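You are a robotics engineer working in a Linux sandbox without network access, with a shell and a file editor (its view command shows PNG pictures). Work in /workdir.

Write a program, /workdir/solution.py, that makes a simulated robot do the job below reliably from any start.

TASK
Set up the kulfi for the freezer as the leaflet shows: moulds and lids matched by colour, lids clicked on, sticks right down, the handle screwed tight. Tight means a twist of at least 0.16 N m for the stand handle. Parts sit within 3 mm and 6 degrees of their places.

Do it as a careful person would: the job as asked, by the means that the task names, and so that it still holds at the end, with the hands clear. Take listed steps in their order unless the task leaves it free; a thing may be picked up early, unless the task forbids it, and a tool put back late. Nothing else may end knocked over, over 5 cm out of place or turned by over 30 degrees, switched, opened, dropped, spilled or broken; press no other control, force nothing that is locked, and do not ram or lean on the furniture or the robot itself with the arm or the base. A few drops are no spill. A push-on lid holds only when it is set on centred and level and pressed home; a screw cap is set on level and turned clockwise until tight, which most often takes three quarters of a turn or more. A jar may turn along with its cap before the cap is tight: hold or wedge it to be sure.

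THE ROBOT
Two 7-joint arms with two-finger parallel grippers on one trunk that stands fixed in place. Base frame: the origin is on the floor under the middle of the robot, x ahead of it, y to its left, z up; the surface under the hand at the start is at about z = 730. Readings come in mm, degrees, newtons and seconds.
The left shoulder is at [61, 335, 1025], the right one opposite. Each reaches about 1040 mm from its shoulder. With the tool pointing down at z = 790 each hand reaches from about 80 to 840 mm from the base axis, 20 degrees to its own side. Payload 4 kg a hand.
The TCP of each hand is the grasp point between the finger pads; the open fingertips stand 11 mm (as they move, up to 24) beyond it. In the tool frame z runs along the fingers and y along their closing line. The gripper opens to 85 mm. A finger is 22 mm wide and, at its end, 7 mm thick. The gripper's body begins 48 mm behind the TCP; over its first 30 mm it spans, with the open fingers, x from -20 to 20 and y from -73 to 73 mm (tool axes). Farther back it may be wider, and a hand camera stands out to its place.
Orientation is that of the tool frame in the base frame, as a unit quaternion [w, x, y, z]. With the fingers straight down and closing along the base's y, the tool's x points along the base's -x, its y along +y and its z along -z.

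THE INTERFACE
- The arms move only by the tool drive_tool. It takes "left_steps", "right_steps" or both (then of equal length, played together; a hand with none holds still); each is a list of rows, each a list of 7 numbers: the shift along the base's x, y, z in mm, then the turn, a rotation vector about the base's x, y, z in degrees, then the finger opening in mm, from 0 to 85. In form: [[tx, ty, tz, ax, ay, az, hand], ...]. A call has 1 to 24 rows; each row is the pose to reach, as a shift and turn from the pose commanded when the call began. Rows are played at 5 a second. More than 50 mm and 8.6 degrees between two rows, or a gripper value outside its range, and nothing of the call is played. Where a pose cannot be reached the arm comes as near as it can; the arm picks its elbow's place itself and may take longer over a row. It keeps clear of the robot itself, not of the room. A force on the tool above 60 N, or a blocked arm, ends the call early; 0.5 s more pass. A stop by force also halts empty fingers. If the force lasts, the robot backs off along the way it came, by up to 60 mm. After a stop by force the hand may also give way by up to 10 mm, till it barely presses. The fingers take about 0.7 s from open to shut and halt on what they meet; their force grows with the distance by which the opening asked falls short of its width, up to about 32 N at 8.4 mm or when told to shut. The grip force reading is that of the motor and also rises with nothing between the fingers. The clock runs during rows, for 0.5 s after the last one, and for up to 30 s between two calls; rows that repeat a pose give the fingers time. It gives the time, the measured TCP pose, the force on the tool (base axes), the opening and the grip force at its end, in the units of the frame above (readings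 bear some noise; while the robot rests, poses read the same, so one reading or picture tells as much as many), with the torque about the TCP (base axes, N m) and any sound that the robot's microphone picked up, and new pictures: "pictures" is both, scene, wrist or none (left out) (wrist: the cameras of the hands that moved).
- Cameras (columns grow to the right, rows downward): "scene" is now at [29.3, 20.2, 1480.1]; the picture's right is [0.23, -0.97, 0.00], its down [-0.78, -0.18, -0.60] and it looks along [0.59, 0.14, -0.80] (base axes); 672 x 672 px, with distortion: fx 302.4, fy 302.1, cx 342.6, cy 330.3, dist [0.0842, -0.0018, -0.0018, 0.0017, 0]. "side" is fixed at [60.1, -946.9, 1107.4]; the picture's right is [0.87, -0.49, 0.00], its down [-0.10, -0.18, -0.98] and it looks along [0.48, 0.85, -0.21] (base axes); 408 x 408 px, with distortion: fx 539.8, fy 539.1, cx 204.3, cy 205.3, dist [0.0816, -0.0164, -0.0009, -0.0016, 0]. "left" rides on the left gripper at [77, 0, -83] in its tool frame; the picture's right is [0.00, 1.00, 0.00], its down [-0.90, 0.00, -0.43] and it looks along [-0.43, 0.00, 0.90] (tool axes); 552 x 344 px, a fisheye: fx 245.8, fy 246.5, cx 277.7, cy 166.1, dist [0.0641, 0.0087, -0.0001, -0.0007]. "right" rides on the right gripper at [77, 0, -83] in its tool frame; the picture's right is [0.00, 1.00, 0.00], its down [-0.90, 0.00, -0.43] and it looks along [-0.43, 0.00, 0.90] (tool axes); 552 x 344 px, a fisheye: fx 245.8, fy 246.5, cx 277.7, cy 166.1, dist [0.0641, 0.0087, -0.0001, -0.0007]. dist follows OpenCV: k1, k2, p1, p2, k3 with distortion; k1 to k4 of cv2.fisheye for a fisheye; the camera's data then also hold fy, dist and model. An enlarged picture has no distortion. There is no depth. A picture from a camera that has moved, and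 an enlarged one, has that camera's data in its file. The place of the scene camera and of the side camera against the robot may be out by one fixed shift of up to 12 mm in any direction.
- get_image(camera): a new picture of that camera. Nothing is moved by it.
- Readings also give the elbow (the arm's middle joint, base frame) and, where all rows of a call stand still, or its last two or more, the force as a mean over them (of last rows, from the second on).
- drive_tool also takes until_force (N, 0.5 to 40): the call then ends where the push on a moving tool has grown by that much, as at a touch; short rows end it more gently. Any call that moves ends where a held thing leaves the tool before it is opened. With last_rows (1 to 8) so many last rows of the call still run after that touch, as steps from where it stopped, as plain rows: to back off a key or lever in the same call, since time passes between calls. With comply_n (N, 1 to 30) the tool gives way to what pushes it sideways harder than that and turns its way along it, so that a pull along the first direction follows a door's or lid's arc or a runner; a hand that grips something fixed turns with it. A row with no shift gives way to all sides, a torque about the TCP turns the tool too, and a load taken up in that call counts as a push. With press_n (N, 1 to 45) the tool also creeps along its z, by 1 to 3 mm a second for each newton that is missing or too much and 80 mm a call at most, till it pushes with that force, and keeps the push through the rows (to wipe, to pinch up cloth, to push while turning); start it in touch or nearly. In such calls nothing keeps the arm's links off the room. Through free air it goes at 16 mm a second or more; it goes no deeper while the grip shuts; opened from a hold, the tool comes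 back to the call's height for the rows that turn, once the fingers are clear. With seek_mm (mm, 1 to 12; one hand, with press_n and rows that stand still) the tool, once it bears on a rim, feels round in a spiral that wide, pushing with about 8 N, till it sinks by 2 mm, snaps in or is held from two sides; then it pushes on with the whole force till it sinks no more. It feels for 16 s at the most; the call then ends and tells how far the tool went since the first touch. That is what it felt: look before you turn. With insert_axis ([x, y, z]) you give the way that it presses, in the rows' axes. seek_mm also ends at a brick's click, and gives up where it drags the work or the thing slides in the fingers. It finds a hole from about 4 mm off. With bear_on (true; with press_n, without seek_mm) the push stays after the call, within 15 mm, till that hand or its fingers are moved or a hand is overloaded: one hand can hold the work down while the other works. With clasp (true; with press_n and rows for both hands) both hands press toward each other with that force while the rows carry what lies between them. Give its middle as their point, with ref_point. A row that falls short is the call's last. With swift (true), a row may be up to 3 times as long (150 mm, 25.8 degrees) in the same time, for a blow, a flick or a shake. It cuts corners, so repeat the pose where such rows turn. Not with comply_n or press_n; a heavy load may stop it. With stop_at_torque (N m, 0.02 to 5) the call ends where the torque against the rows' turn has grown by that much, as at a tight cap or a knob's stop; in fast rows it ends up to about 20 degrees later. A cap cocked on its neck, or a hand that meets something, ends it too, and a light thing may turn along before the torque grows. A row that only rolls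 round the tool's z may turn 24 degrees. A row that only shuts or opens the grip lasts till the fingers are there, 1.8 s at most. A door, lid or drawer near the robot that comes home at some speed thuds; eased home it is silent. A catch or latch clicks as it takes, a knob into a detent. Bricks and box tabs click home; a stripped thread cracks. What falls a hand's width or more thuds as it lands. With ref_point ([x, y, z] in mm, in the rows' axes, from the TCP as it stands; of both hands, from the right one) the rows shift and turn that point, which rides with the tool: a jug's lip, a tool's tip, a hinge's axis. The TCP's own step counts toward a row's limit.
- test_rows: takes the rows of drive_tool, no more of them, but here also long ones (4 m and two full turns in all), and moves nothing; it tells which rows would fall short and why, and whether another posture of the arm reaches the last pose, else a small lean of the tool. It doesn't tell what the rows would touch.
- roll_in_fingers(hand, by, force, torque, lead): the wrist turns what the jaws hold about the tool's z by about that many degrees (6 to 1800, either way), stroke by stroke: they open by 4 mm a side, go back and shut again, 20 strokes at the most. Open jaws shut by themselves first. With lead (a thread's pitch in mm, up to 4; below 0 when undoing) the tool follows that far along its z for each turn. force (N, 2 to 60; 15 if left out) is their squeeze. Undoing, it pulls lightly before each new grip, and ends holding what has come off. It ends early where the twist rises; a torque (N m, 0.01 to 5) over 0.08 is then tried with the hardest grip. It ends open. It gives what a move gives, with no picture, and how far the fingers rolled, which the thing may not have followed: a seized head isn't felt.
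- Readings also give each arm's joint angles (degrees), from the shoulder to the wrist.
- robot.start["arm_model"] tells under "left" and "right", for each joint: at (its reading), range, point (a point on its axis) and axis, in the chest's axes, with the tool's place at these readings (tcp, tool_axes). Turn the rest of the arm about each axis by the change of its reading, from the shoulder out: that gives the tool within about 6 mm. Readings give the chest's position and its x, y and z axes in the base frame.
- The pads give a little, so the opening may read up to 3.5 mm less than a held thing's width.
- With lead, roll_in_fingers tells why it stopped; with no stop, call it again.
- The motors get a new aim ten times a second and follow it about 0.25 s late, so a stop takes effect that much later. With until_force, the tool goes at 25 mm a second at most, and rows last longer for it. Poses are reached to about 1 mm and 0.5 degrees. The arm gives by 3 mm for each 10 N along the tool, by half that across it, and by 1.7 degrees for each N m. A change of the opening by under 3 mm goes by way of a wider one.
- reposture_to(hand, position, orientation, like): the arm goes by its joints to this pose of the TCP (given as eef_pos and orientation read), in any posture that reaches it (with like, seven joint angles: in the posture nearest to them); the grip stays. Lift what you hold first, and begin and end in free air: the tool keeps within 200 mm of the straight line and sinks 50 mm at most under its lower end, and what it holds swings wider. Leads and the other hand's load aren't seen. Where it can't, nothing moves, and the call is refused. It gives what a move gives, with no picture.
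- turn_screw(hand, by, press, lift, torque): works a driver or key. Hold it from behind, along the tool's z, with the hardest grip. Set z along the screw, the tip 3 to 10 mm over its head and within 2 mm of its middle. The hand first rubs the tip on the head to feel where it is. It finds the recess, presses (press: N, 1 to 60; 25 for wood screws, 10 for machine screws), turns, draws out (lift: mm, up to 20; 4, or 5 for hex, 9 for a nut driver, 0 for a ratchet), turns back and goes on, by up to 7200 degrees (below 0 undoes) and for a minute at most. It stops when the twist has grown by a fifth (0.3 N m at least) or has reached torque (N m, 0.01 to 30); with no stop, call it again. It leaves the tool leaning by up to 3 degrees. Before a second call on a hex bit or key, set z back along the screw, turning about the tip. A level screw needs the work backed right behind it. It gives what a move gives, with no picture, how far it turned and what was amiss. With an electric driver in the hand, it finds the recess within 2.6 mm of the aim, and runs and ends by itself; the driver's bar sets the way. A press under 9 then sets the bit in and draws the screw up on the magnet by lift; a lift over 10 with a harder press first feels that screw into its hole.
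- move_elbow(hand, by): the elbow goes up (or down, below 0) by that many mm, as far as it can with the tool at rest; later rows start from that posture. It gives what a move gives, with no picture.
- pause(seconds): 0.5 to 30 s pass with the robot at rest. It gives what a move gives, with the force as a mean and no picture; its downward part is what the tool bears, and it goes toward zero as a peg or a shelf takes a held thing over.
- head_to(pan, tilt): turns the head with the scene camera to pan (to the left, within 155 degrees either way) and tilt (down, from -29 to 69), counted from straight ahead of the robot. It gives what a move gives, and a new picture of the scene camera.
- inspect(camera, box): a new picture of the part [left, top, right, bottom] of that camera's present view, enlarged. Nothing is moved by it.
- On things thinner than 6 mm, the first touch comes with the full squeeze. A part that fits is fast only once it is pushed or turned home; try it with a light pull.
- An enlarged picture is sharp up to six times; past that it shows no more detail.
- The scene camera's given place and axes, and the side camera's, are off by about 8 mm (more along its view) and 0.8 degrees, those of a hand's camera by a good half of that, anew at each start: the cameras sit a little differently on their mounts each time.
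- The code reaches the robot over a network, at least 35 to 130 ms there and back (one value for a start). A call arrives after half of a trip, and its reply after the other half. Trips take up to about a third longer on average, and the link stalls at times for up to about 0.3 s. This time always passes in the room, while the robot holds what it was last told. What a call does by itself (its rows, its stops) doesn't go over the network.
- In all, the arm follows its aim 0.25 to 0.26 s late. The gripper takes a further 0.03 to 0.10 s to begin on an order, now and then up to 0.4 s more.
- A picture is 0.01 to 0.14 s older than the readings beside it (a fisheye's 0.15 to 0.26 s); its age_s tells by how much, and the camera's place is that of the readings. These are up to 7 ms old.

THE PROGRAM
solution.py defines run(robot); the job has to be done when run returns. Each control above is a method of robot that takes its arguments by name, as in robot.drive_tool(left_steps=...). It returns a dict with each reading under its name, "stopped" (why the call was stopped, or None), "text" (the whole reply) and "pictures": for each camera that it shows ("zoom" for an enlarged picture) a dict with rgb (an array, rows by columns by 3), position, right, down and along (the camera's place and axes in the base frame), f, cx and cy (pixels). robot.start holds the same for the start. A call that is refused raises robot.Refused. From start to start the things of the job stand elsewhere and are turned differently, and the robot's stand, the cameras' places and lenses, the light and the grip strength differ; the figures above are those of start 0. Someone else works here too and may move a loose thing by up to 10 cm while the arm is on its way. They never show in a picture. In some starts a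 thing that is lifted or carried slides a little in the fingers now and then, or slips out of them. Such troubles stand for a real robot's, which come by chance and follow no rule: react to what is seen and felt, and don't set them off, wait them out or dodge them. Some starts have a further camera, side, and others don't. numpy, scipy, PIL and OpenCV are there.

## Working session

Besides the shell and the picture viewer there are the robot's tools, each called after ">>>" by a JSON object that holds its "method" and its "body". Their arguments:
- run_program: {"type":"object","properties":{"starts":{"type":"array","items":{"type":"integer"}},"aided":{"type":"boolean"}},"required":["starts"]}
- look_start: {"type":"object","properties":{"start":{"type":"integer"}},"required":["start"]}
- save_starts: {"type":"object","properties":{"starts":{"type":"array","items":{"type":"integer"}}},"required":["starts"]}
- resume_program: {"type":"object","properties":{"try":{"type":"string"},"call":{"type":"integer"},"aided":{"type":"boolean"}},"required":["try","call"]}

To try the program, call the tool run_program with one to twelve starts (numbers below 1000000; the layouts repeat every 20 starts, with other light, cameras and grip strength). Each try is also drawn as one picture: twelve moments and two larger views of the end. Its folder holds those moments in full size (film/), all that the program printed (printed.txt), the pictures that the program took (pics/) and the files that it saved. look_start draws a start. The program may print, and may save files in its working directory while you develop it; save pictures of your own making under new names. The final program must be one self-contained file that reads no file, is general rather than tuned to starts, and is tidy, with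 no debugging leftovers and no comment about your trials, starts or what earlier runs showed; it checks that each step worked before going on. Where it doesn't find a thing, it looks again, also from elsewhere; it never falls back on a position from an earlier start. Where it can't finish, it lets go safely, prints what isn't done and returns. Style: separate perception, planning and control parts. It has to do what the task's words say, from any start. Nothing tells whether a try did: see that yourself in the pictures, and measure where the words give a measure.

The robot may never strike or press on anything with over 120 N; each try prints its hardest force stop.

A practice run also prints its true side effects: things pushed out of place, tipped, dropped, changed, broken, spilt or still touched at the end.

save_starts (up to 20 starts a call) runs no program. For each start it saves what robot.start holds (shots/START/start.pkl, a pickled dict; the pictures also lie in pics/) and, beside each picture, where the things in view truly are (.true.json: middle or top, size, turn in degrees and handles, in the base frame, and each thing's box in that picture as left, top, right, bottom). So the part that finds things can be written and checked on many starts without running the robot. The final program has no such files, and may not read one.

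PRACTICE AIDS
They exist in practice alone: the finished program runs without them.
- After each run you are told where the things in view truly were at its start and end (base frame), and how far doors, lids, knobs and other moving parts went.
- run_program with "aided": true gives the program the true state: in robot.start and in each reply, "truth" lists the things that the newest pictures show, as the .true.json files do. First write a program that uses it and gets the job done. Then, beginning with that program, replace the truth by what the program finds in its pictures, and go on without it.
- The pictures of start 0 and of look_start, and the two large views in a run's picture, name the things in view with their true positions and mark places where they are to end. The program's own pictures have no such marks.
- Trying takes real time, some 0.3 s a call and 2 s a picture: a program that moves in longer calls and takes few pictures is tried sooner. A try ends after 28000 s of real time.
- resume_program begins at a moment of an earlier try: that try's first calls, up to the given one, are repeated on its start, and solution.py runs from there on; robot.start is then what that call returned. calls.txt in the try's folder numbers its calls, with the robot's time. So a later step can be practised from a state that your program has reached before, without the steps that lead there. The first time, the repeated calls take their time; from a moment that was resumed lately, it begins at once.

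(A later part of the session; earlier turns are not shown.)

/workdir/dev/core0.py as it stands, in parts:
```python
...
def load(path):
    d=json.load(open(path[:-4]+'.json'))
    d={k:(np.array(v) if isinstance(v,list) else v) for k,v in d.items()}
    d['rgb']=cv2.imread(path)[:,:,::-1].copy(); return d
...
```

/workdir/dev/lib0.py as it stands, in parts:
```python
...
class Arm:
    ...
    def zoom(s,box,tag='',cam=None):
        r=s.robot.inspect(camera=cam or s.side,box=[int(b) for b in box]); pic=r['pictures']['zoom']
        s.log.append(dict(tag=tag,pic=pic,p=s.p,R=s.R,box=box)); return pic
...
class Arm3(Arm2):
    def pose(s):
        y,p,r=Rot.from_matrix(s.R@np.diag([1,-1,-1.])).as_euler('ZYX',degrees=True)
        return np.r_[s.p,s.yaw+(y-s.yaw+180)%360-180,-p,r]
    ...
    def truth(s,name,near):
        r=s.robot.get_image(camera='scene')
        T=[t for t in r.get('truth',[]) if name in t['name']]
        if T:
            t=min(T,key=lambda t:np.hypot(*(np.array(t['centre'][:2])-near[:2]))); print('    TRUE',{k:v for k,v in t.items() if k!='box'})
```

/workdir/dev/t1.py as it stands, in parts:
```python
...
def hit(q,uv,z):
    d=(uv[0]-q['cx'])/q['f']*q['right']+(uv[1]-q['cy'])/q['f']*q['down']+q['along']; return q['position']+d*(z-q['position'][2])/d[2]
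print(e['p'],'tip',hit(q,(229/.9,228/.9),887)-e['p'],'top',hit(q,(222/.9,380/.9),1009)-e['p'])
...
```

View /workdir/dev/v/a.png

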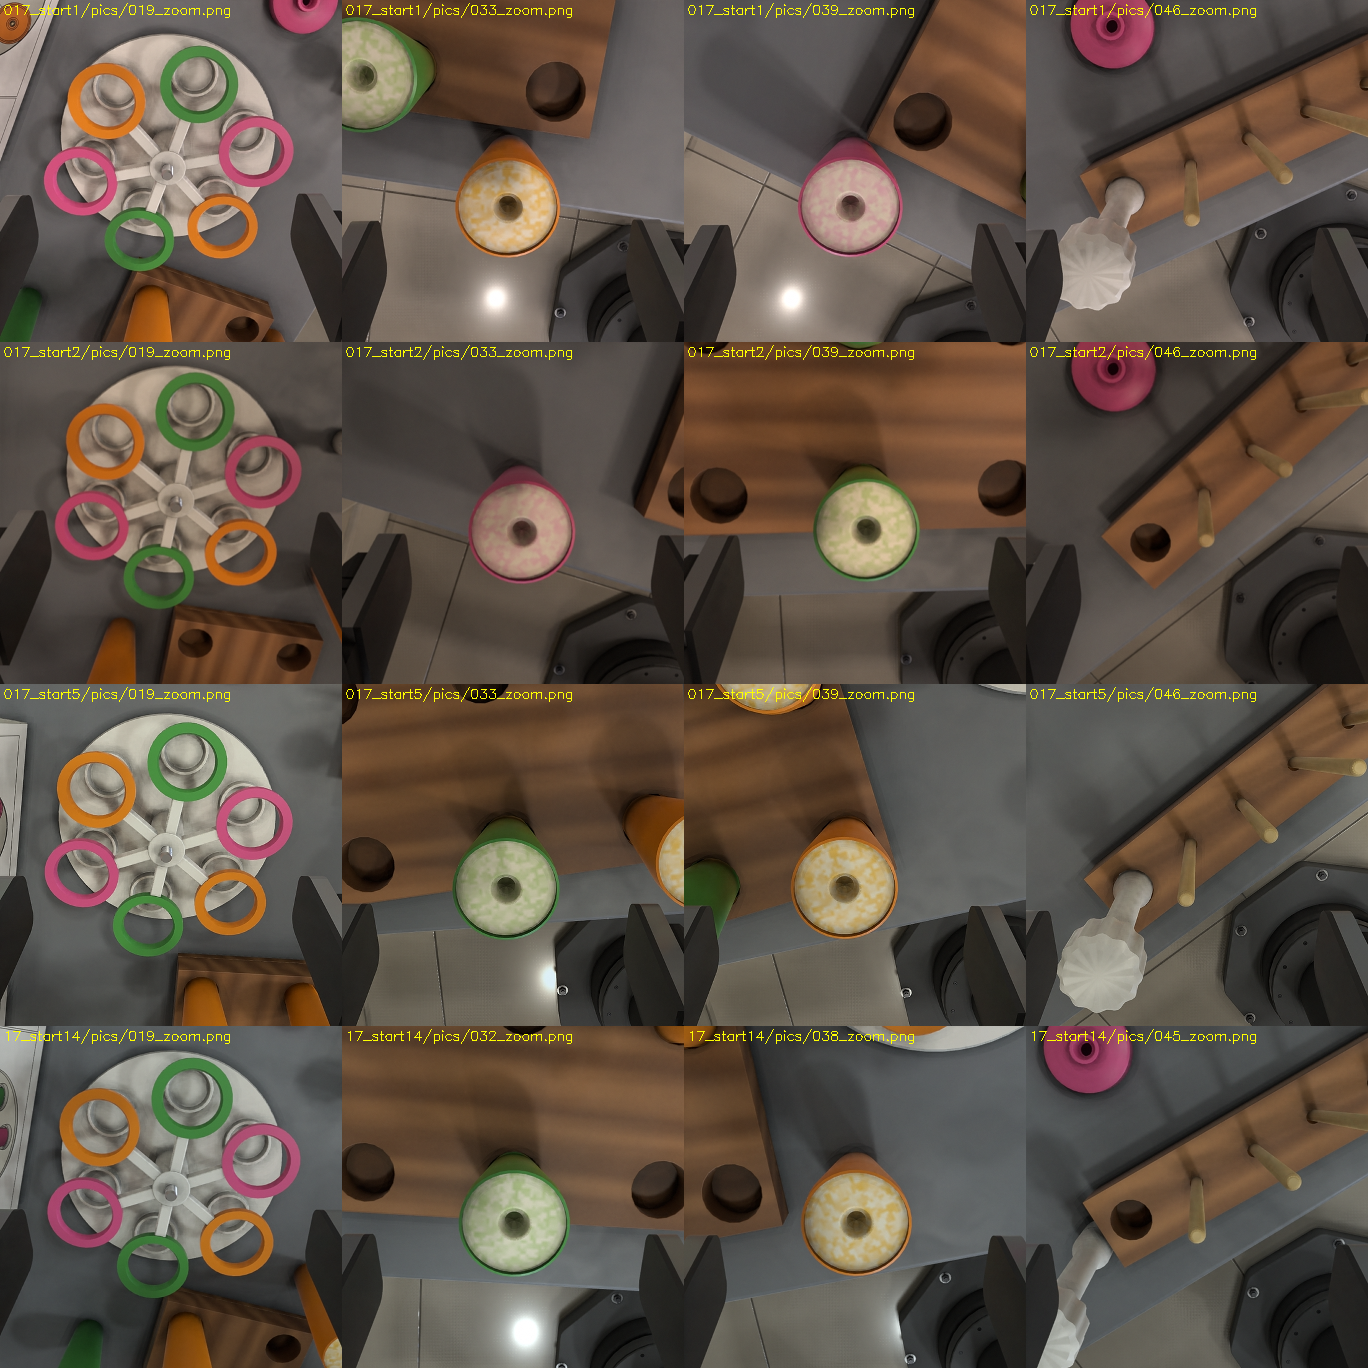

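```bash
mkdir -p /workdir/dev/src; cd /workdir/dev/src; cat > 10_head.py <<'E'
"""Sets up the kulfi moulds for the freezer: moulds, lids, sticks, then the handle.

Lengths are in mm, angles in degrees and forces in N, in the base frame unless said otherwise.
A pose of a hand is the array (x, y, z, yaw, lean, roll): at yaw 0 its camera is on the far
side, and lean tips the fingers from straight down toward the camera's side.
"""
from dataclasses import dataclass, field, replace

import cv2
import numpy as np
from scipy.optimize import least_squares
from scipy.spatial.transform import Rotation

# ======================================================================================
# The parts and the gripper
# ======================================================================================

TABLE = 730.0
UP = np.array([0.0, 0.0, 1.0])
COLOURS = ("green", "orange", "pink")           # round the stand, anticlockwise, twice
SIDES = ("left", "right")

# Every part is round. Its section is a polygon of (radius, height), anticlockwise.
SECTIONS = {kind: np.array(corners, float) for kind, corners in {
    "ring": [(18.5, 0), (25.9, 0), (25.9, 4.9), (19.5, 4.9)],
    "mould": [(0, 0), (12.7, 0), (20.7, 88), (0, 88)],
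    "filling": [(0, 85), (19, 85), (19, 86), (0, 86)],
    "lid": [(0, 0), (24, 0), (24, 11), (7.8, 14), (7.8, 19), (0, 19)],
    "stick": [(0, 0), (2.1, 0.6), (3, 2.5), (3, 122.5), (2.1, 124.4), (0, 125)],
    "handle": [(0, 0), (11, 0), (11, 22), (7, 30), (7, 98), (15.4, 100), (15.4, 118), (0, 118)],
}.items()}
STAND_RADIUS = 90.0
SLOT_RADIUS = 63.0                              # from the stand's middle to a ring's
STUD_TOP = 68.0                                 # heights are above the table
RACK_HEIGHT = 30.0
RACK_FLOOR = 5.0
SEATS = {"ring": 50.6, "mould": 5.0, "lid": 82.8, "stick": 30.0, "handle": 55.0}


class Trouble(Exception):
    """A step did not work out."""


def unit(vector):
    return vector / np.maximum(np.linalg.norm(vector, axis=-1, keepdims=True), 1e-9)


def bearing(degrees):
    return np.array([np.cos(np.radians(degrees)), np.sin(np.radians(degrees)), 0.0])


def turn_by(rotation_vector):
    return Rotation.from_rotvec(rotation_vector, degrees=True).as_matrix()


def apart(a, b):
    """Distance between two points as seen from above."""
    return float(np.hypot(a[0] - b[0], a[1] - b[1]))


def tool_axes(pose):
    """The tool's axes, as columns."""
    angles = [pose[3], -pose[4], pose[5]]
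    return Rotation.from_euler("ZYX", angles, degrees=True).as_matrix() * [1, -1, -1]


@dataclass(eq=False)
class Part:
    kind: str
    colour: str
    foot: np.ndarray
    axes: np.ndarray = field(default_factory=lambda: np.eye(3))
    score: float = 0.0

    @property
    def axis(self):
        return self.axes[:, 2]

    @property
    def radius(self):
        return SECTIONS[self.kind][:, 0].max()

    @property
    def length(self):
        return SECTIONS[self.kind][:, 1].max()

    @property
    def tilt(self):
        return float(np.degrees(np.arccos(np.clip(self.axis[2], -1, 1))))

    @property
    def name(self):
        return f"{self.colour} {self.kind}" if self.colour in COLOURS else self.kind

    def at(self, height):
        return self.foot + height * self.axis

    def moved(self, shift, rotation=np.eye(3), pivot=np.zeros(3)):
        foot = pivot + rotation @ (self.foot - pivot) + shift
        return replace(self, foot=foot, axes=rotation @ self.axes)

    def contains(self, points):
        section = SECTIONS[self.kind]
        height = (points - self.foot) @ self.axis
        radius = np.linalg.norm(points - self.foot - height[..., None] * self.axis, axis=-1)
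        outer = np.interp(height, section[1:-1, 1], section[1:-1, 0], left=-1, right=-1)
        return (radius < outer) & (radius >= section[0, 0])


def fingertip(gap):
    """How far the fingertips stand beyond the TCP at this opening."""
    return float(np.interp(gap, [0, 30, 48, 60, 85], [23.9, 23.4, 21.1, 18.9, 10.8]))


def gripper_boxes(gap):
    """The gripper and the wrist as boxes (low corner, high corner) in the tool frame."""
    tip, inner = fingertip(gap), gap / 2
    finger = [(11, inner, inner + 7.5, tip - 38, tip),
              (11, inner + 7.5, inner + 13, tip - 38, tip - 18),
              (11, inner + 13, inner + 20, tip - 38, tip - 28),
              (14, inner, inner + 30, tip - 46, tip - 38),
              (20, inner, max(inner + 32, 55), -78, tip - 46)]
    boxes = [((-x, y0, z0), (x, y1, z1)) for x, y0, y1, z0, z1 in finger]
    boxes += [((-x, -y1, z0), (x, -y0, z1)) for x, y0, y1, z0, z1 in finger]
    boxes += [((-38, -42, -140), (38, 42, -62)), ((-46, -46, -350), (46, 46, -140)),
              ((38, -25, -115), (100, 25, -68)), ((46, -45, -178), (85, 45, -138))]
    return np.array(boxes, float)


E
cat > 20_perception.py <<'E'
# ======================================================================================
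# Perception: parts are found by laying their outlines over the hand cameras' pictures
# ======================================================================================

def tint(rgb, colour):
    """How strongly each pixel shows a colour; a step of one is a clear edge."""
    red, green, blue = np.moveaxis(rgb, -1, 0)
    total = red + green + blue + 20
    if colour == "pink":
        return (red + blue - 2 * green) / total / 0.2
    if colour == "green":
        return (2 * green - red - blue) / total / 0.2
    if colour == "orange":
        return np.minimum(red - blue, 2.5 * (green - blue)) / total / 0.17
    if colour == "straw":
        return np.minimum(1.6 * green - blue - 0.6 * red, 4 * (red - green)) / total / 0.05
    return np.log(np.minimum(green, 1.3 * blue) + 15) / 0.3


def sample(image, pixels):
    flat = np.asarray(pixels, np.float32).reshape(-1, pixels.shape[-2], 2)
    values = cv2.remap(image, flat, None, cv2.INTER_LINEAR, borderMode=cv2.BORDER_REPLICATE)
    return values.reshape(pixels.shape[:-1] + image.shape[2:])


class Camera:
    """A hand's camera: its lens, its given place on the tool, and the error of that place."""

    def __init__(self, picture, pose):
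        axes = tool_axes(pose)
        self.lens = picture
        self.offset = (picture["position"] - pose[:3]) @ axes
        self.axes = np.array([picture["right"], picture["down"], picture["along"]]) @ axes
        self.error = np.zeros(6)                # shift and turn, in the camera's own axes

    def box_round(self, pose, centre, radius):
        """The square of the fisheye picture that shows a ball."""
        ray = self.axes @ ((centre - pose[:3]) @ tool_axes(pose) - self.offset)
        angle = np.arctan2(np.hypot(*ray[:2]), ray[2])
        bent = angle * (1 + np.polyval([*self.lens["dist"][::-1], 0], angle ** 2))
        middle = self.lens["f"] * bent * unit(ray[:2]) + [self.lens["cx"], self.lens["cy"]]
        size = np.array(self.lens["rgb"].shape[1::-1]) - 1
        half = min(self.lens["f"] * np.arctan(radius / np.linalg.norm(ray)), size.min() / 2)
        middle = np.clip(middle, half, size - half)
        return [int(edge) for edge in (*(middle - half), *(middle + half))]


class View:
    """An enlarged picture of a hand's camera, with the hand's state when it was taken."""

    def __init__(self, picture, camera, pose, gap):
        self.picture, self.camera, self.pose, self.gap = picture, camera, pose, gap
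        self.rgb = cv2.GaussianBlur(picture["rgb"].astype(np.float32), (0, 0), 0.6)
        self.tints = {}

    def tint(self, colour):
        if colour not in self.tints:
            self.tints[colour] = tint(self.rgb, colour).astype(np.float32)
        return self.tints[colour]

    def optics(self, error=None):
        """The camera's true place, and the matrix that takes a ray to a pixel."""
        error = self.camera.error if error is None else error
        picture = self.picture
        axes = np.array([picture["right"], picture["down"], picture["along"]])
        lens = np.array([[picture["f"], 0, picture["cx"]], [0, picture["f"], picture["cy"]], UP])
        return picture["position"] + error[:3] @ axes, lens @ turn_by(error[3:]).T @ axes

    @property
    def eye(self):
        return self.optics()[0]

    def project(self, points, error=None):
        eye, matrix = self.optics(error)
        rays = (points - eye) @ matrix.T
        return rays[..., :2] / np.maximum(rays[..., 2:], 1.0)

    def in_frame(self, pixels):
        return ((pixels > 3) & (pixels < np.array(self.rgb.shape[1::-1]) - 4)).all(-1)

    def behind_fingers(self, points):
        axes = tool_axes(self.pose)
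        eye = (self.eye - self.pose[:3]) @ axes
        rays = (points - self.eye) @ axes + 1e-9
        fingers = gripper_boxes(self.gap)[:10] + np.array([-1.0, 1.0])[:, None] * [1.2, 0.3, 1.2]
        times = (fingers - eye)[None] / rays[:, None, None]
        enter, leave = times.min(2).max(2), times.max(2).min(2)
        return ((enter < leave) & (enter < 1.02) & (leave > 0)).any(1)


def silhouette(part, eye, spacing):
    """Points where rays from the eye graze the part, and the outward direction at each."""
    section = SECTIONS[part.kind]
    sides = np.roll(section, -1, 0) - section
    normals = unit(sides[:, ::-1] * [1, -1])
    local = (eye - part.foot) @ part.axes
    distance, azimuth = max(np.hypot(*local[:2]), 1e-6), np.arctan2(local[1], local[0])
    rows = []                                   # radius, height, angle, normal in the section
    for i, (radius, height) in enumerate(section):
        before, after = normals[i - 1], normals[i]
        if radius > 0 and before[0] * after[1] > before[1] * after[0]:
            count = max(8, int(2 * np.pi * radius / spacing))
            angle = np.linspace(0, 2 * np.pi, count, endpoint=False)
            ray = np.c_[distance * np.cos(angle - azimuth) - radius, np.full(count, local[2] - height)]
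            normal = unit(np.abs(ray @ after)[:, None] * before + np.abs(ray @ before)[:, None] * after)
            rim = np.c_[np.tile((radius, height), (count, 1)), angle, normal]
            rows.append(rim[(ray @ before > 0) != (ray @ after > 0)])
        if after[0] > 1e-6:
            cosine = (radius - after[1] * (local[2] - height) / after[0]) / distance
            ray = unit(np.array([np.sqrt(max(distance ** 2 - radius ** 2, 0)), local[2] - height]))
            count = int(np.linalg.norm(sides[i]) * max(ray[0], 0.3) / spacing + 0.5)
            for sign in (-1, 1) if abs(cosine) < 1 and count else ():
                line = section[i] + np.outer((np.arange(count) + 0.5) / count, sides[i])
                rows.append(np.c_[line, np.tile((azimuth + sign * np.arccos(cosine), *after), (count, 1))])
    radius, height, angle, outward, upward = np.concatenate(rows).T
    cos, sin = np.cos(angle), np.sin(angle)
    points = np.c_[radius * cos, radius * sin, height] @ part.axes.T + part.foot
    return points, np.c_[outward * cos, outward * sin, upward] @ part.axes.T


def outline(part, eye, spacing, others=(), floor=-np.inf):
    """The silhouette, less what is hidden and what stands against its own colour."""
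    points, normals = silhouette(part, eye, spacing)
    steps = np.r_[-90:-20:5, -20:20:1.5, 20:120:4]
    rays = (points + 0.8 * normals)[:, None] + unit(eye - points)[:, None] * steps[:, None]
    keep = points[:, 2] > floor
    for other in (part, *others):
        span = steps > (-np.inf if other.colour == part.colour else 0)
        keep &= ~other.contains(rays[:, span]).any(1)
    return points[keep], normals[keep]


def scan(view, part, shifts, reach, others=(), floor=-np.inf):
    """For each shift of the part, how much of its outline shows (nan where out of sight).

    reach is how far inside and outside of the outline the colours are compared.
    """
    eye, matrix = view.optics()
    points, normals = outline(part, eye, min(5.0, part.radius), others, floor)
    seen = view.in_frame(view.project(points)) & ~view.behind_fingers(points)
    if seen.sum() < max(6, 0.4 * len(points)):
        return np.full(len(shifts), np.nan)
    moves = (shifts @ matrix.T).astype(np.float32)[:, None]
    levels = []
    for offset in (-reach, -min(reach, 0.7), reach):
        rays = ((points + offset * normals - eye)[seen] @ matrix.T).astype(np.float32) + moves
        levels.append(sample(view.tint(part.colour), rays[..., :2] / rays[..., 2:]))
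    return np.clip(np.maximum(levels[0], levels[1]) - levels[2], -0.3, 1).mean(1)


def find_edges(view, colour, points, normals, window):
    """Looks across an outline for the part's edge: pixels, directions, and which were found."""
    pixels = view.project(points)
    along = view.project(points + 0.01 * np.cross(normals, unit(points - view.eye))) - pixels
    across = unit(along[:, ::-1] * [1, -1])
    across *= np.sign(((view.project(points + 0.01 * normals) - pixels) * across).sum(1))[:, None]
    offsets = np.arange(-window - 3, window + 3.1, 0.5)
    lines = pixels[:, None] + across[:, None] * offsets[:, None]
    rgb, level = sample(view.rgb, lines), sample(view.tint(colour), lines)
    jump = np.linalg.norm(rgb[:, :-6] - rgb[:, 6:], axis=2) / (rgb[:, :-6] + rgb[:, 6:] + 40).mean(2)
    strength = level[:, :-6] - level[:, 6:] + jump * (2.0 if colour in COLOURS else 5.0)
    if colour == "white":
        strength = np.maximum(strength, jump * 6.0)
    offsets, strength = offsets[6:-6], strength[:, 3:-3]
    best = (strength * (1 - 0.4 * (offsets / window) ** 2)).argmax(1)
    slope = np.linalg.norm(rgb[:, 2:] - rgb[:, :-2], axis=2) ** 2
    near = np.take_along_axis(slope, best[:, None] + np.arange(2, 9), 1) + 1e-6
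    place = offsets[best] + near @ np.linspace(-1.5, 1.5, 7) / near.sum(1)
    return pixels + across * place[:, None], across, strength.max(1) > 0.45


def fit(views, parts, freedom, others=(), floor=-np.inf, pivot=None, calibrate=False,
        windows=(8, 4, 2.5)):
    """Moves the parts, as one body, till their outlines lie on the pictures' edges.

    Each row of freedom is a way in which they may move, as a shift and a turn about the pivot
    of the size to be expected. With calibrate the camera's error is fitted too. Returns the
    parts, each scored by the share of its visible outline that lies on an edge.
    """
    pivot = parts[0].foot if pivot is None else pivot
    camera, count = views[0].camera, len(freedom)
    values = np.zeros(count + 6 * calibrate)

    def motion(x):
        twist = x[:count] @ freedom
        return twist[:3], turn_by(twist[3:])

    def misses(x, marks):
        shift, rotation = motion(x)
        error = camera.error + x[count:] * [6, 6, 10, 1, 1, 1] if calibrate else None
        return [((view.project((points - pivot) @ rotation.T + pivot + shift, error) - edges)
                 * across).sum(1) for view, _, points, edges, across in marks]

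    for window in windows:
        shift, rotation = motion(values)
        placed = [part.moved(shift, rotation, pivot) for part in parts]
        marks, expected = [], np.zeros(len(parts))
        for view in views:
            for i, part in enumerate(placed):
                rest = [other for other in (*placed, *others) if other is not part]
                points, normals = outline(part, view.eye, min(1.5, part.radius / 3), rest, floor)
                seen = view.in_frame(view.project(points)) & ~view.behind_fingers(points)
                if seen.any():
                    edges, across, found = find_edges(view, part.colour, points[seen], normals[seen], window)
                    home = (points[seen] - pivot - shift) @ rotation + pivot
                    marks.append((view, i, home[found], edges[found], across[found]))
                    expected[i] += seen.sum()
        if not marks:
            return [replace(part, score=0.0) for part in parts]
        scale = window / 4

        def residuals(x):
            miss = np.concatenate(misses(x, marks)) / scale
            return np.r_[np.sign(miss) * np.sqrt(np.log1p(miss ** 2)), 2 * x]

        values = least_squares(residuals, values, max_nfev=15, diff_step=None).x
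        if calibrate:
            camera.error = camera.error + values[count:] * [6, 6, 10, 1, 1, 1]
            values[count:] = 0
    hits = np.zeros(len(parts))
    for (view, i, *_), miss in zip(marks, misses(values, marks)):
        pixel_size = np.linalg.norm(parts[i].foot - view.eye) / view.picture["f"]
        slack = 1.0 if parts[i].kind == "handle" else 0.35
        hits[i] += (np.abs(miss) < max(1.2, slack / pixel_size)).sum()
    return [replace(part.moved(*motion(values), pivot), score=hit / max(total, 25))
            for part, hit, total in zip(parts, hits, expected)]


def freedom_of(*sizes, axes=np.eye(3)):
    """Shifts along and turns about the given axes, of these six sizes (0: not free)."""
    ways = np.kron(np.eye(2), axes.T) * np.array(sizes, float)[:, None]
    return ways[np.array(sizes) > 0]


def grid(xs, ys):
    return np.stack([*np.meshgrid(xs, ys, indexing="ij"), np.zeros((len(xs), len(ys)))], -1)


def score_map(views, part, places, floor=-np.inf):
    """How well the part would explain the pictures at each place of a grid."""
    total, weight = np.zeros(places.shape[:2]), np.full(places.shape[:2], 0.2)
    step = places[1, 0, 0] - places[0, 0, 0]
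    size = int(50 / step)
    for i in range(0, places.shape[0], size):
        for j in range(0, places.shape[1], size):
            tile = np.s_[i:i + size, j:j + size]
            middle = places[tile].mean((0, 1))
            shifts = (places[tile] - middle).reshape(-1, 3)
            here = part.moved(middle)
            for view in views:
                if view.in_frame(view.project(here.at(0.8 * part.length))):
                    scores = scan(view, here, shifts, min(step, 2.6), floor=floor)
                    if np.isfinite(scores[0]):
                        total[tile] += scores.reshape(total[tile].shape)
                        weight[tile] += 1
    return total / weight


def peaks(scores, places, least, spacing):
    """The best places of a score map, best first."""
    scores, found = scores.copy(), []
    while scores.max() > least and len(found) < 20:
        best = np.unravel_index(scores.argmax(), scores.shape)
        found.append((places[best], scores[best]))
        scores[np.linalg.norm(places - places[best], axis=-1) < spacing] = 0
    return found


E
cat > ../off.py <<'E'
import sys,glob,json,time,pickle
import numpy as np
np.set_printoptions(suppress=True,precision=2,linewidth=200)
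for f in sorted(glob.glob('/workdir/dev/src/*.py')): exec(compile(open(f).read(),f,'exec'))
def loadpic(path):
    d=json.load(open(path[:-4]+'.json'))
    d={k:(np.array(v) if isinstance(v,list) else v) for k,v in d.items()}
    d['rgb']=cv2.imread(path)[:,:,::-1].copy(); return d
class Cam0:
    def __init__(s): s.error=np.zeros(6)
def toolpose(p):
    a=np.radians(25.5); y=p['right']; z=np.cos(a)*p['along']-np.sin(a)*p['down']; x=np.cross(y,z)
    R=np.c_[x,y,z]; e=Rotation.from_matrix(R*[1,-1,-1]).as_euler('ZYX',degrees=True)
    return np.r_[p['position']-R@[77,0,-83],e[0],-e[1],e[2]]
def mkview(path,cam,gap): p=loadpic(path); return View(p,cam,toolpose(p),gap)
def draw(view,parts,others=(),floor=-1e9,k=1):
    im=cv2.resize(view.picture['rgb'][:,:,::-1].copy(),None,fx=k,fy=k)
    for p in parts:
        pts,n=outline(p,view.eye,min(3,p.radius/1.5),[o for o in (*parts,*others) if o is not p],floor)
        if not len(pts): continue
        hid=view.behind_fingers(pts)
        for q,h in zip(view.project(pts),hid): cv2.circle(im,tuple(int(x) for x in np.round((q+.5)*k-.5).clip(-999,9999)),1 if k>1 else 0,(0,0,255) if h else (255,255,0),-1)
    return im
def sheet(ims,cols,out='/workdir/dev/v/a.png',scale=1):
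    ims=list(ims)+[np.zeros_like(ims[0])]*(-len(ims)%cols)
    cv2.imwrite(out,cv2.resize(np.vstack([np.hstack(ims[i:i+cols]) for i in range(0,len(ims),cols)]),None,fx=scale,fy=scale,interpolation=cv2.INTER_AREA))
E
cat > ../t2.py <<'E'
exec(open('/workdir/dev/off.py').read())
for s in (1,2,5,14):
    d=f'/workdir/runs/017_start{s}'; Z=sorted(glob.glob(d+'/pics/*zoom.png')); T=json.load(open(d+'/truth.json'))
    cam=Cam0(); V=[mkview(z,cam,85 if i<6 else 70) for i,z in enumerate(Z[:9])]
    S=[t for t in T if 'stand' in t['name']][0]
    rings=[Part('ring',COLOURS[k%3],np.r_[S['centre'][:2],TABLE+SEATS['ring']]+63*bearing(S['yaw']+60*k)) for k in range(6)]
    t=time.time(); piv=np.r_[S['centre'][:2],785]
    r=fit(V[2:6],rings,freedom_of(10,10,0,0,0,3),pivot=piv,calibrate=True,windows=(25,16,8,4,2.5,2.5))
    print(s,cam.error,np.mean([p.foot for p in r],0),S['centre'],np.array([p.score for p in r]),time.time()-t)
    for v in V[2:6]:
        q=fit([v],r,freedom_of(10,10,10,0,0,3),pivot=piv,windows=(4,2.5)); print('   ',np.mean([a.foot-b.foot for a,b in zip(q,r)],0))
    P=grid(np.arange(470,1040,2.5),np.arange(-400,740,2.5))
    for kind,col,z,fl in [('mould',c,732,760) for c in COLOURS]+[('filling','white',732,0)]+[('lid',c,730,0) for c in COLOURS]+[('ring',c,780.6,0) for c in COLOURS]+[('handle','white',732,762),('stick','straw',735,790)]:
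        t=time.time(); M=score_map(V[:2],Part(kind,col,np.r_[0,0,z]),P,fl)
        print(kind,col,'%.1fs'%(time.time()-t),' '.join('(%d,%d %.2f)'%(*p[:2],sc) for p,sc in peaks(M,P,.25,25)[:9 if kind in('stick','filling') else 5]))
E
python3 ../t2.py
```

```text
1 [ 1.63 -4.14 -5.24  0.31  0.35  0.38] [690.6 252.4 780.6] [690.0, 253.0, 764.0] [0.98 1.   0.99 0.97 0.96 0.96] 1.5509283542633057
    [-0.02 -0.    0.2 ]
    [ 0.05 -0.01  0.08]
    [ 0.01  0.03 -0.03]
    [-0.12 -0.06 -0.19]
mould green 0.8s (687,-55 0.73) (755,452 0.64) (895,-30 0.61) (562,470 0.51) (685,187 0.49)
mould orange 0.8s (657,37 0.83) (737,32 0.75) (520,407 0.68) (552,-47 0.51) (652,387 0.44)
mould pink 0.7s (725,575 0.49) (630,117 0.48) (717,110 0.44) (735,282 0.41) (852,330 0.39)
filling white 0.6s (562,467 0.91) (752,450 0.91) (652,390 0.91) (520,407 0.89) (722,575 0.83) (525,567 0.81) (752,-180 0.56) (1032,285 0.54) (692,290 0.50)
lid green 1.0s (707,-92 0.83) (952,-65 0.83) (707,160 0.37) (700,297 0.31) (767,460 0.30)
lid orange 1.0s (672,15 0.83) (765,12 0.83) (550,-87 0.38) (765,197 0.38) (655,390 0.34)
lid pink 0.9s (640,107 0.90) (742,100 0.90) (862,340 0.36) (737,580 0.30) (760,265 0.29)
ring green 1.2s (687,315 0.91) (695,187 0.91) (917,-42 0.46) (695,-70 0.45) (755,282 0.28)
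ring orange 1.0s (635,280 0.91) (747,222 0.91) (750,25 0.47) (665,30 0.39) (657,382 0.36)
ring pink 0.8s (637,217 0.91) (745,285 0.91) (520,572 0.42) (735,582 0.40) (1037,415 0.31)
handle white 0.6s (550,142 0.87) (525,562 0.79) (717,570 0.73) (627,265 0.55) (647,390 0.54)
stick straw 0.6s (552,-85 0.80) (552,-7 0.63) (955,142 0.63) (552,-60 0.62) (582,472 0.60) (547,482 0.57) (670,-42 0.56) (552,-32 0.56) (990,297 0.54)
2 [-2.88  3.5  -2.24  0.37  0.    0.34] [694.14  95.44 780.6 ] [694.0, 95.0, 764.0] [0.98 1.   0.99 0.97 0.96 0.98] 1.1402270793914795
    [-0.04 -0.03  0.22]
    [ 0.08  0.05 -0.02]
    [-0.01  0.07 -0.12]
    [-0.08 -0.14 -0.06]
mould green 0.6s (682,40 0.70) (812,-185 0.55) (650,-190 0.53) (687,157 0.47) (650,315 0.44)
mould orange 0.5s (735,67 0.69) (717,252 0.68) (620,-120 0.66) (737,-115 0.64) (542,162 0.55)
mould pink 0.5s (617,-37 0.76) (747,-30 0.70) (632,72 0.48) (737,125 0.47) (775,365 0.45)
filling white 0.5s (532,485 0.91) (652,317 0.88) (545,162 0.88) (775,367 0.87) (560,320 0.87) (715,252 0.86) (560,32 0.74) (732,70 0.63) (702,120 0.53)
lid green 0.7s (855,-245 0.70) (667,-250 0.66) (705,17 0.57) (705,125 0.40) (945,65 0.35)
lid orange 0.8s (630,-172 0.83) (767,-162 0.83) (765,47 0.49) (540,-32 0.39) (970,-97 0.36)
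lid pink 1.0s (780,-65 0.83) (627,-72 0.82) (765,90 0.38) (895,100 0.36) (947,-60 0.34)
ring green 1.1s (695,157 0.87) (692,30 0.83) (875,97 0.26) (755,115 0.26) (912,87 0.26)
ring orange 0.8s (637,127 0.88) (747,60 0.83) (750,-132 0.52) (622,-140 0.51) (892,90 0.30)
ring pink 1.0s (747,125 0.87) (637,65 0.83) (760,-45 0.47) (620,-50 0.41) (882,85 0.27)
handle white 0.8s (630,132 0.83) (560,40 0.76) (627,77 0.72) (722,75 0.67) (665,125 0.63)
stick straw 0.6s (1022,-132 0.75) (1030,100 0.68) (842,102 0.66) (877,112 0.66) (1035,-107 0.64) (1035,-12 0.63) (630,317 0.63) (997,-117 0.62) (642,-187 0.61)
5 [ 2.53 -4.57 -1.23 -0.41  0.32 -0.33] [696.63  82.37 780.6 ] [697.0, 81.0, 764.0] [0.99 1.   0.98 0.95 0.96 0.96] 1.1437885761260986
    [-0.    0.02  0.19]
    [-0.02 -0.05  0.01]
    [ 0.05 -0.07  0.07]
    [-0.08  0.1  -0.21]
mould green 0.5s (740,380 0.71) (685,30 0.68) (872,-120 0.62) (655,-167 0.60) (550,297 0.55)
mould orange 0.5s (640,-95 0.71) (737,55 0.69) (797,-40 0.67) (647,227 0.55) (555,217 0.50)
mould pink 0.5s (652,-32 0.73) (735,-30 0.71) (600,462 0.54) (737,500 0.51) (635,62 0.51)
filling white 0.4s (555,220 0.91) (600,462 0.91) (737,380 0.91) (550,300 0.91) (645,227 0.88) (735,500 0.83) (540,-5 0.73) (735,57 0.70) (635,65 0.59)
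lid green 0.6s (670,-227 0.83) (925,-170 0.83) (705,5 0.50) (717,112 0.43) (885,65 0.36)
lid orange 0.7s (652,-142 0.83) (835,-75 0.83) (767,35 0.55) (540,0 0.44) (542,-85 0.39)
lid pink 0.7s (667,-67 0.83) (765,-65 0.83) (645,42 0.37) (867,252 0.37) (775,77 0.35)
ring green 0.9s (702,145 0.91) (692,20 0.83) (660,-190 0.49) (892,-140 0.49) (847,217 0.27)
ring orange 1.0s (645,117 0.91) (750,47 0.83) (812,-55 0.53) (645,-112 0.52) (650,235 0.36)
ring pink 0.9s (755,110 0.86) (640,55 0.83) (747,-42 0.42) (660,-47 0.37) (877,250 0.31)
handle white 0.6s (540,2 0.83) (635,122 0.83) (632,70 0.83) (685,147 0.76) (727,500 0.67)
stick straw 0.6s (645,140 0.78) (547,-200 0.78) (625,107 0.78) (720,45 0.69) (740,75 0.69) (547,-157 0.68) (967,45 0.67) (642,-155 0.63) (545,-37 0.58)
14 [ 1.47  0.89  4.5   0.15 -0.11  0.04] [748.96 153.3  780.6 ] [749.0, 154.0, 764.0] [0.98 0.98 0.99 0.97 0.95 0.97] 1.2474329471588135
    [-0.01 -0.02  0.32]
    [ 0.03  0.07 -0.18]
    [-0.06  0.24 -0.06]
    [ 0.13 -0.23  0.15]
mould green 0.6s (740,95 0.69) (780,335 0.69) (700,-127 0.64) (840,-140 0.60) (610,367 0.55)
mould orange 0.6s (602,225 0.75) (702,-65 0.71) (785,-82 0.64) (585,-152 0.57) (702,287 0.55)
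mould pink 0.6s (672,22 0.78) (752,30 0.70) (767,452 0.60) (687,122 0.52) (902,152 0.48)
filling white 0.6s (602,225 0.91) (610,367 0.91) (767,450 0.91) (780,335 0.91) (700,290 0.88) (750,517 0.83) (600,52 0.73) (672,22 0.59) (752,30 0.58)
lid green 1.2s (722,-180 0.83) (887,-195 0.83) (772,52 0.43) (792,335 0.39) (765,187 0.38)
lid orange 1.1s (727,-102 0.83) (822,-125 0.83) (830,90 0.42) (990,-42 0.39) (705,150 0.37)
lid pink 1.3s (692,-2 0.82) (787,5 0.82) (710,85 0.37) (985,5 0.37) (915,145 0.35)
ring green 1.3s (745,215 0.91) (752,90 0.83) (710,-147 0.47) (857,-162 0.45) (892,145 0.30)
ring orange 0.9s (692,182 0.91) (805,122 0.91) (800,-100 0.54) (715,-80 0.52) (602,40 0.31)
ring pink 1.0s (802,187 0.91) (695,120 0.90) (767,20 0.41) (680,12 0.36) (925,147 0.30)
handle white 0.9s (597,57 0.83) (677,125 0.71) (742,517 0.67) (695,282 0.56) (675,180 0.55)
stick straw 0.7s (587,367 0.74) (670,100 0.71) (852,145 0.70) (882,155 0.67) (780,110 0.64) (602,-15 0.63) (1017,57 0.59) (785,145 0.57) (897,127 0.57)
```

```bash
cd /workdir/dev; cat > t3.py <<'E'
exec(open('/workdir/dev/off.py').read())
for s in (1,2,5,14):
    d=f'/workdir/runs/017_start{s}'; Z=sorted(glob.glob(d+'/pics/*zoom.png')); T=json.load(open(d+'/truth.json'))
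    S=[t for t in T if 'stand' in t['name']][0]
    for sub in ([2,3,4,5],[2,3,4],[3,4,5],[1,2,3,4,5]):
        cam=Cam0(); V=[mkview(z,cam,85 if i<6 else 70) for i,z in enumerate(Z[:9])]
        rings=[Part('ring',COLOURS[k%3],np.r_[S['centre'][:2],TABLE+SEATS['ring']]+63*bearing(S['yaw']+60*k)) for k in range(6)]
        piv=np.r_[S['centre'][:2],785]
        r=fit([V[i] for i in sub],rings,freedom_of(10,10,0,0,0,3),pivot=piv,calibrate=True,windows=(25,16,8,4,2.5,2.5,2.5))
        o=[]
        for v in V[6:8]:
            t=min([t for t in T if t['name'].endswith('mould')],key=lambda t:apart(t['centre'],v.pose))
            m=Part('mould',t['name'].split()[0],np.r_[t['centre'][:2],t['foot_top_z'][0]].astype(float))
            q=fit([v],[m],freedom_of(5,5,4,0,0,0),floor=760,windows=(12,6,3,2))[0]; o+=[q.foot-m.foot,round(q.score,2)]
        print(s,sub,cam.error,(np.mean([p.foot for p in r],0)-S['centre'])[:2],*o)
E
python3 t3.py; cat /workdir/runs/017_start5/pics/019_zoom.json; grep -A12 '"kulfi stand"' /workdir/shots/5/pics/000_scene.true.json | tr -d '\n ' | cut -c1-300
```

```text
1 [2, 3, 4, 5] [ 1.62 -4.14 -5.24  0.31  0.35  0.38] [ 0.6 -0.6] [ 1.12 -0.8  -1.29] 0.8 [ 1.54 -0.65 -0.93] 0.78
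1 [2, 3, 4] [ 1.84 -4.09 -5.18  0.32  0.31  0.35] [ 0.6  -0.58] [ 1.11 -0.88 -1.31] 0.8 [ 1.55 -0.73 -0.99] 0.78
1 [3, 4, 5] [ 0.13 -4.62 -5.13  0.22  0.57 -0.3 ] [ 0.64 -0.61] [ 1.12 -0.34 -1.49] 0.8 [ 1.4  -0.17 -1.03] 0.79
1 [1, 2, 3, 4, 5] [ 1.41 -4.48 -5.05  0.24  0.39  0.32] [ 0.59 -0.6 ] [ 1.14 -0.73 -1.52] 0.8 [ 1.56 -0.56 -1.13] 0.78
2 [2, 3, 4, 5] [-2.88  3.5  -2.24  0.37  0.    0.34] [0.14 0.44] [0.28 0.16 0.83] 0.8 [ 0.47 -0.63 -0.38] 0.78
2 [2, 3, 4] [-2.31  3.56 -2.26  0.38 -0.09  0.53] [0.16 0.5 ] [ 0.24 -0.11  0.66] 0.81 [ 0.44 -0.85 -0.39] 0.78
2 [3, 4, 5] [-5.56  2.79 -2.05  0.2   0.42 -1.09] [0.15 0.47] [0.02 1.01 0.3 ] 0.86 [ 0.71  0.25 -0.7 ] 0.78
2 [1, 2, 3, 4, 5] [-2.91  3.4  -2.19  0.35 -0.03 -0.01] [0.13 0.43] [0.24 0.15 0.67] 0.83 [ 0.48 -0.62 -0.5 ] 0.8
5 [2, 3, 4, 5] [ 2.52 -4.57 -1.23 -0.41  0.32 -0.33] [-0.38  1.37] [ 0.16  1.01 -0.96] 0.77 [ 0.1   1.26 -0.5 ] 0.76
5 [2, 3, 4] [ 2.17 -4.59 -1.16 -0.41  0.37 -0.48] [-0.37  1.32] [ 0.18  1.13 -1.02] 0.76 [ 0.13  1.4  -0.59] 0.76
5 [3, 4, 5] [ 4.05 -4.8  -1.16 -0.48  0.09  0.41] [-0.34  1.34] [ 0.17  0.54 -1.07] 0.83 [ 0.02  0.79 -0.6 ] 0.77
5 [1, 2, 3, 4, 5] [ 2.69 -4.78 -1.12 -0.46  0.32 -0.06] [-0.37  1.39] [ 0.16  0.94 -1.14] 0.77 [ 0.1   1.2  -0.68] 0.76
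14 [2, 3, 4, 5] [ 1.47  0.89  4.5   0.15 -0.11  0.04] [-0.04 -0.7 ] [ 0.19 -1.09 -1.4 ] 0.78 [-0.01 -1.41 -1.09] 0.76
14 [2, 3, 4] [ 2.16  0.92  4.55  0.13 -0.18  0.5 ] [-0.13 -0.59] [ 0.1  -1.4  -1.46] 0.79 [-0.17 -1.68 -1.14] 0.78
14 [3, 4, 5] [-6.73 -0.2   4.94 -0.16  1.17 -4.25] [-0.11 -0.71] [ 0.19  1.55 -2.13] 0.8 [ 0.67  1.23 -1.68] 0.79
14 [1, 2, 3, 4, 5] [ 1.5   0.55  4.66  0.07 -0.12  0.02] [-0.06 -0.69] [ 0.24 -1.1  -1.63] 0.79 [ 0.04 -1.41 -1.32] 0.78
{"position": [711.0, -19.9, 1023.0], "right": [-0.9893, -0.146, 0.0004], "down": [-0.1406, 0.9537, 0.2659], "along": [-0.0392, 0.2629, -0.964], "f": 598.5, "cx": 279.5, "cy": 177.5, "age_s": 0.25}{"time_s":0.0,"things":[{"name":"kulfistand","centre":[697.0,81.0,764.0],"size":[180.0,180.0,68.0],"yaw":-94.0,"tilt":0,"foot_top_z":[730.0,798.0],"box":[345,324,388,364]},{"name":"greenkulfimould","centre":[739.0,378.0,774.0],"size":[41.0,41.0,88.0],"yaw":-12.0,"tilt":0,"foot_top_z":[730.0,818.0],"
```

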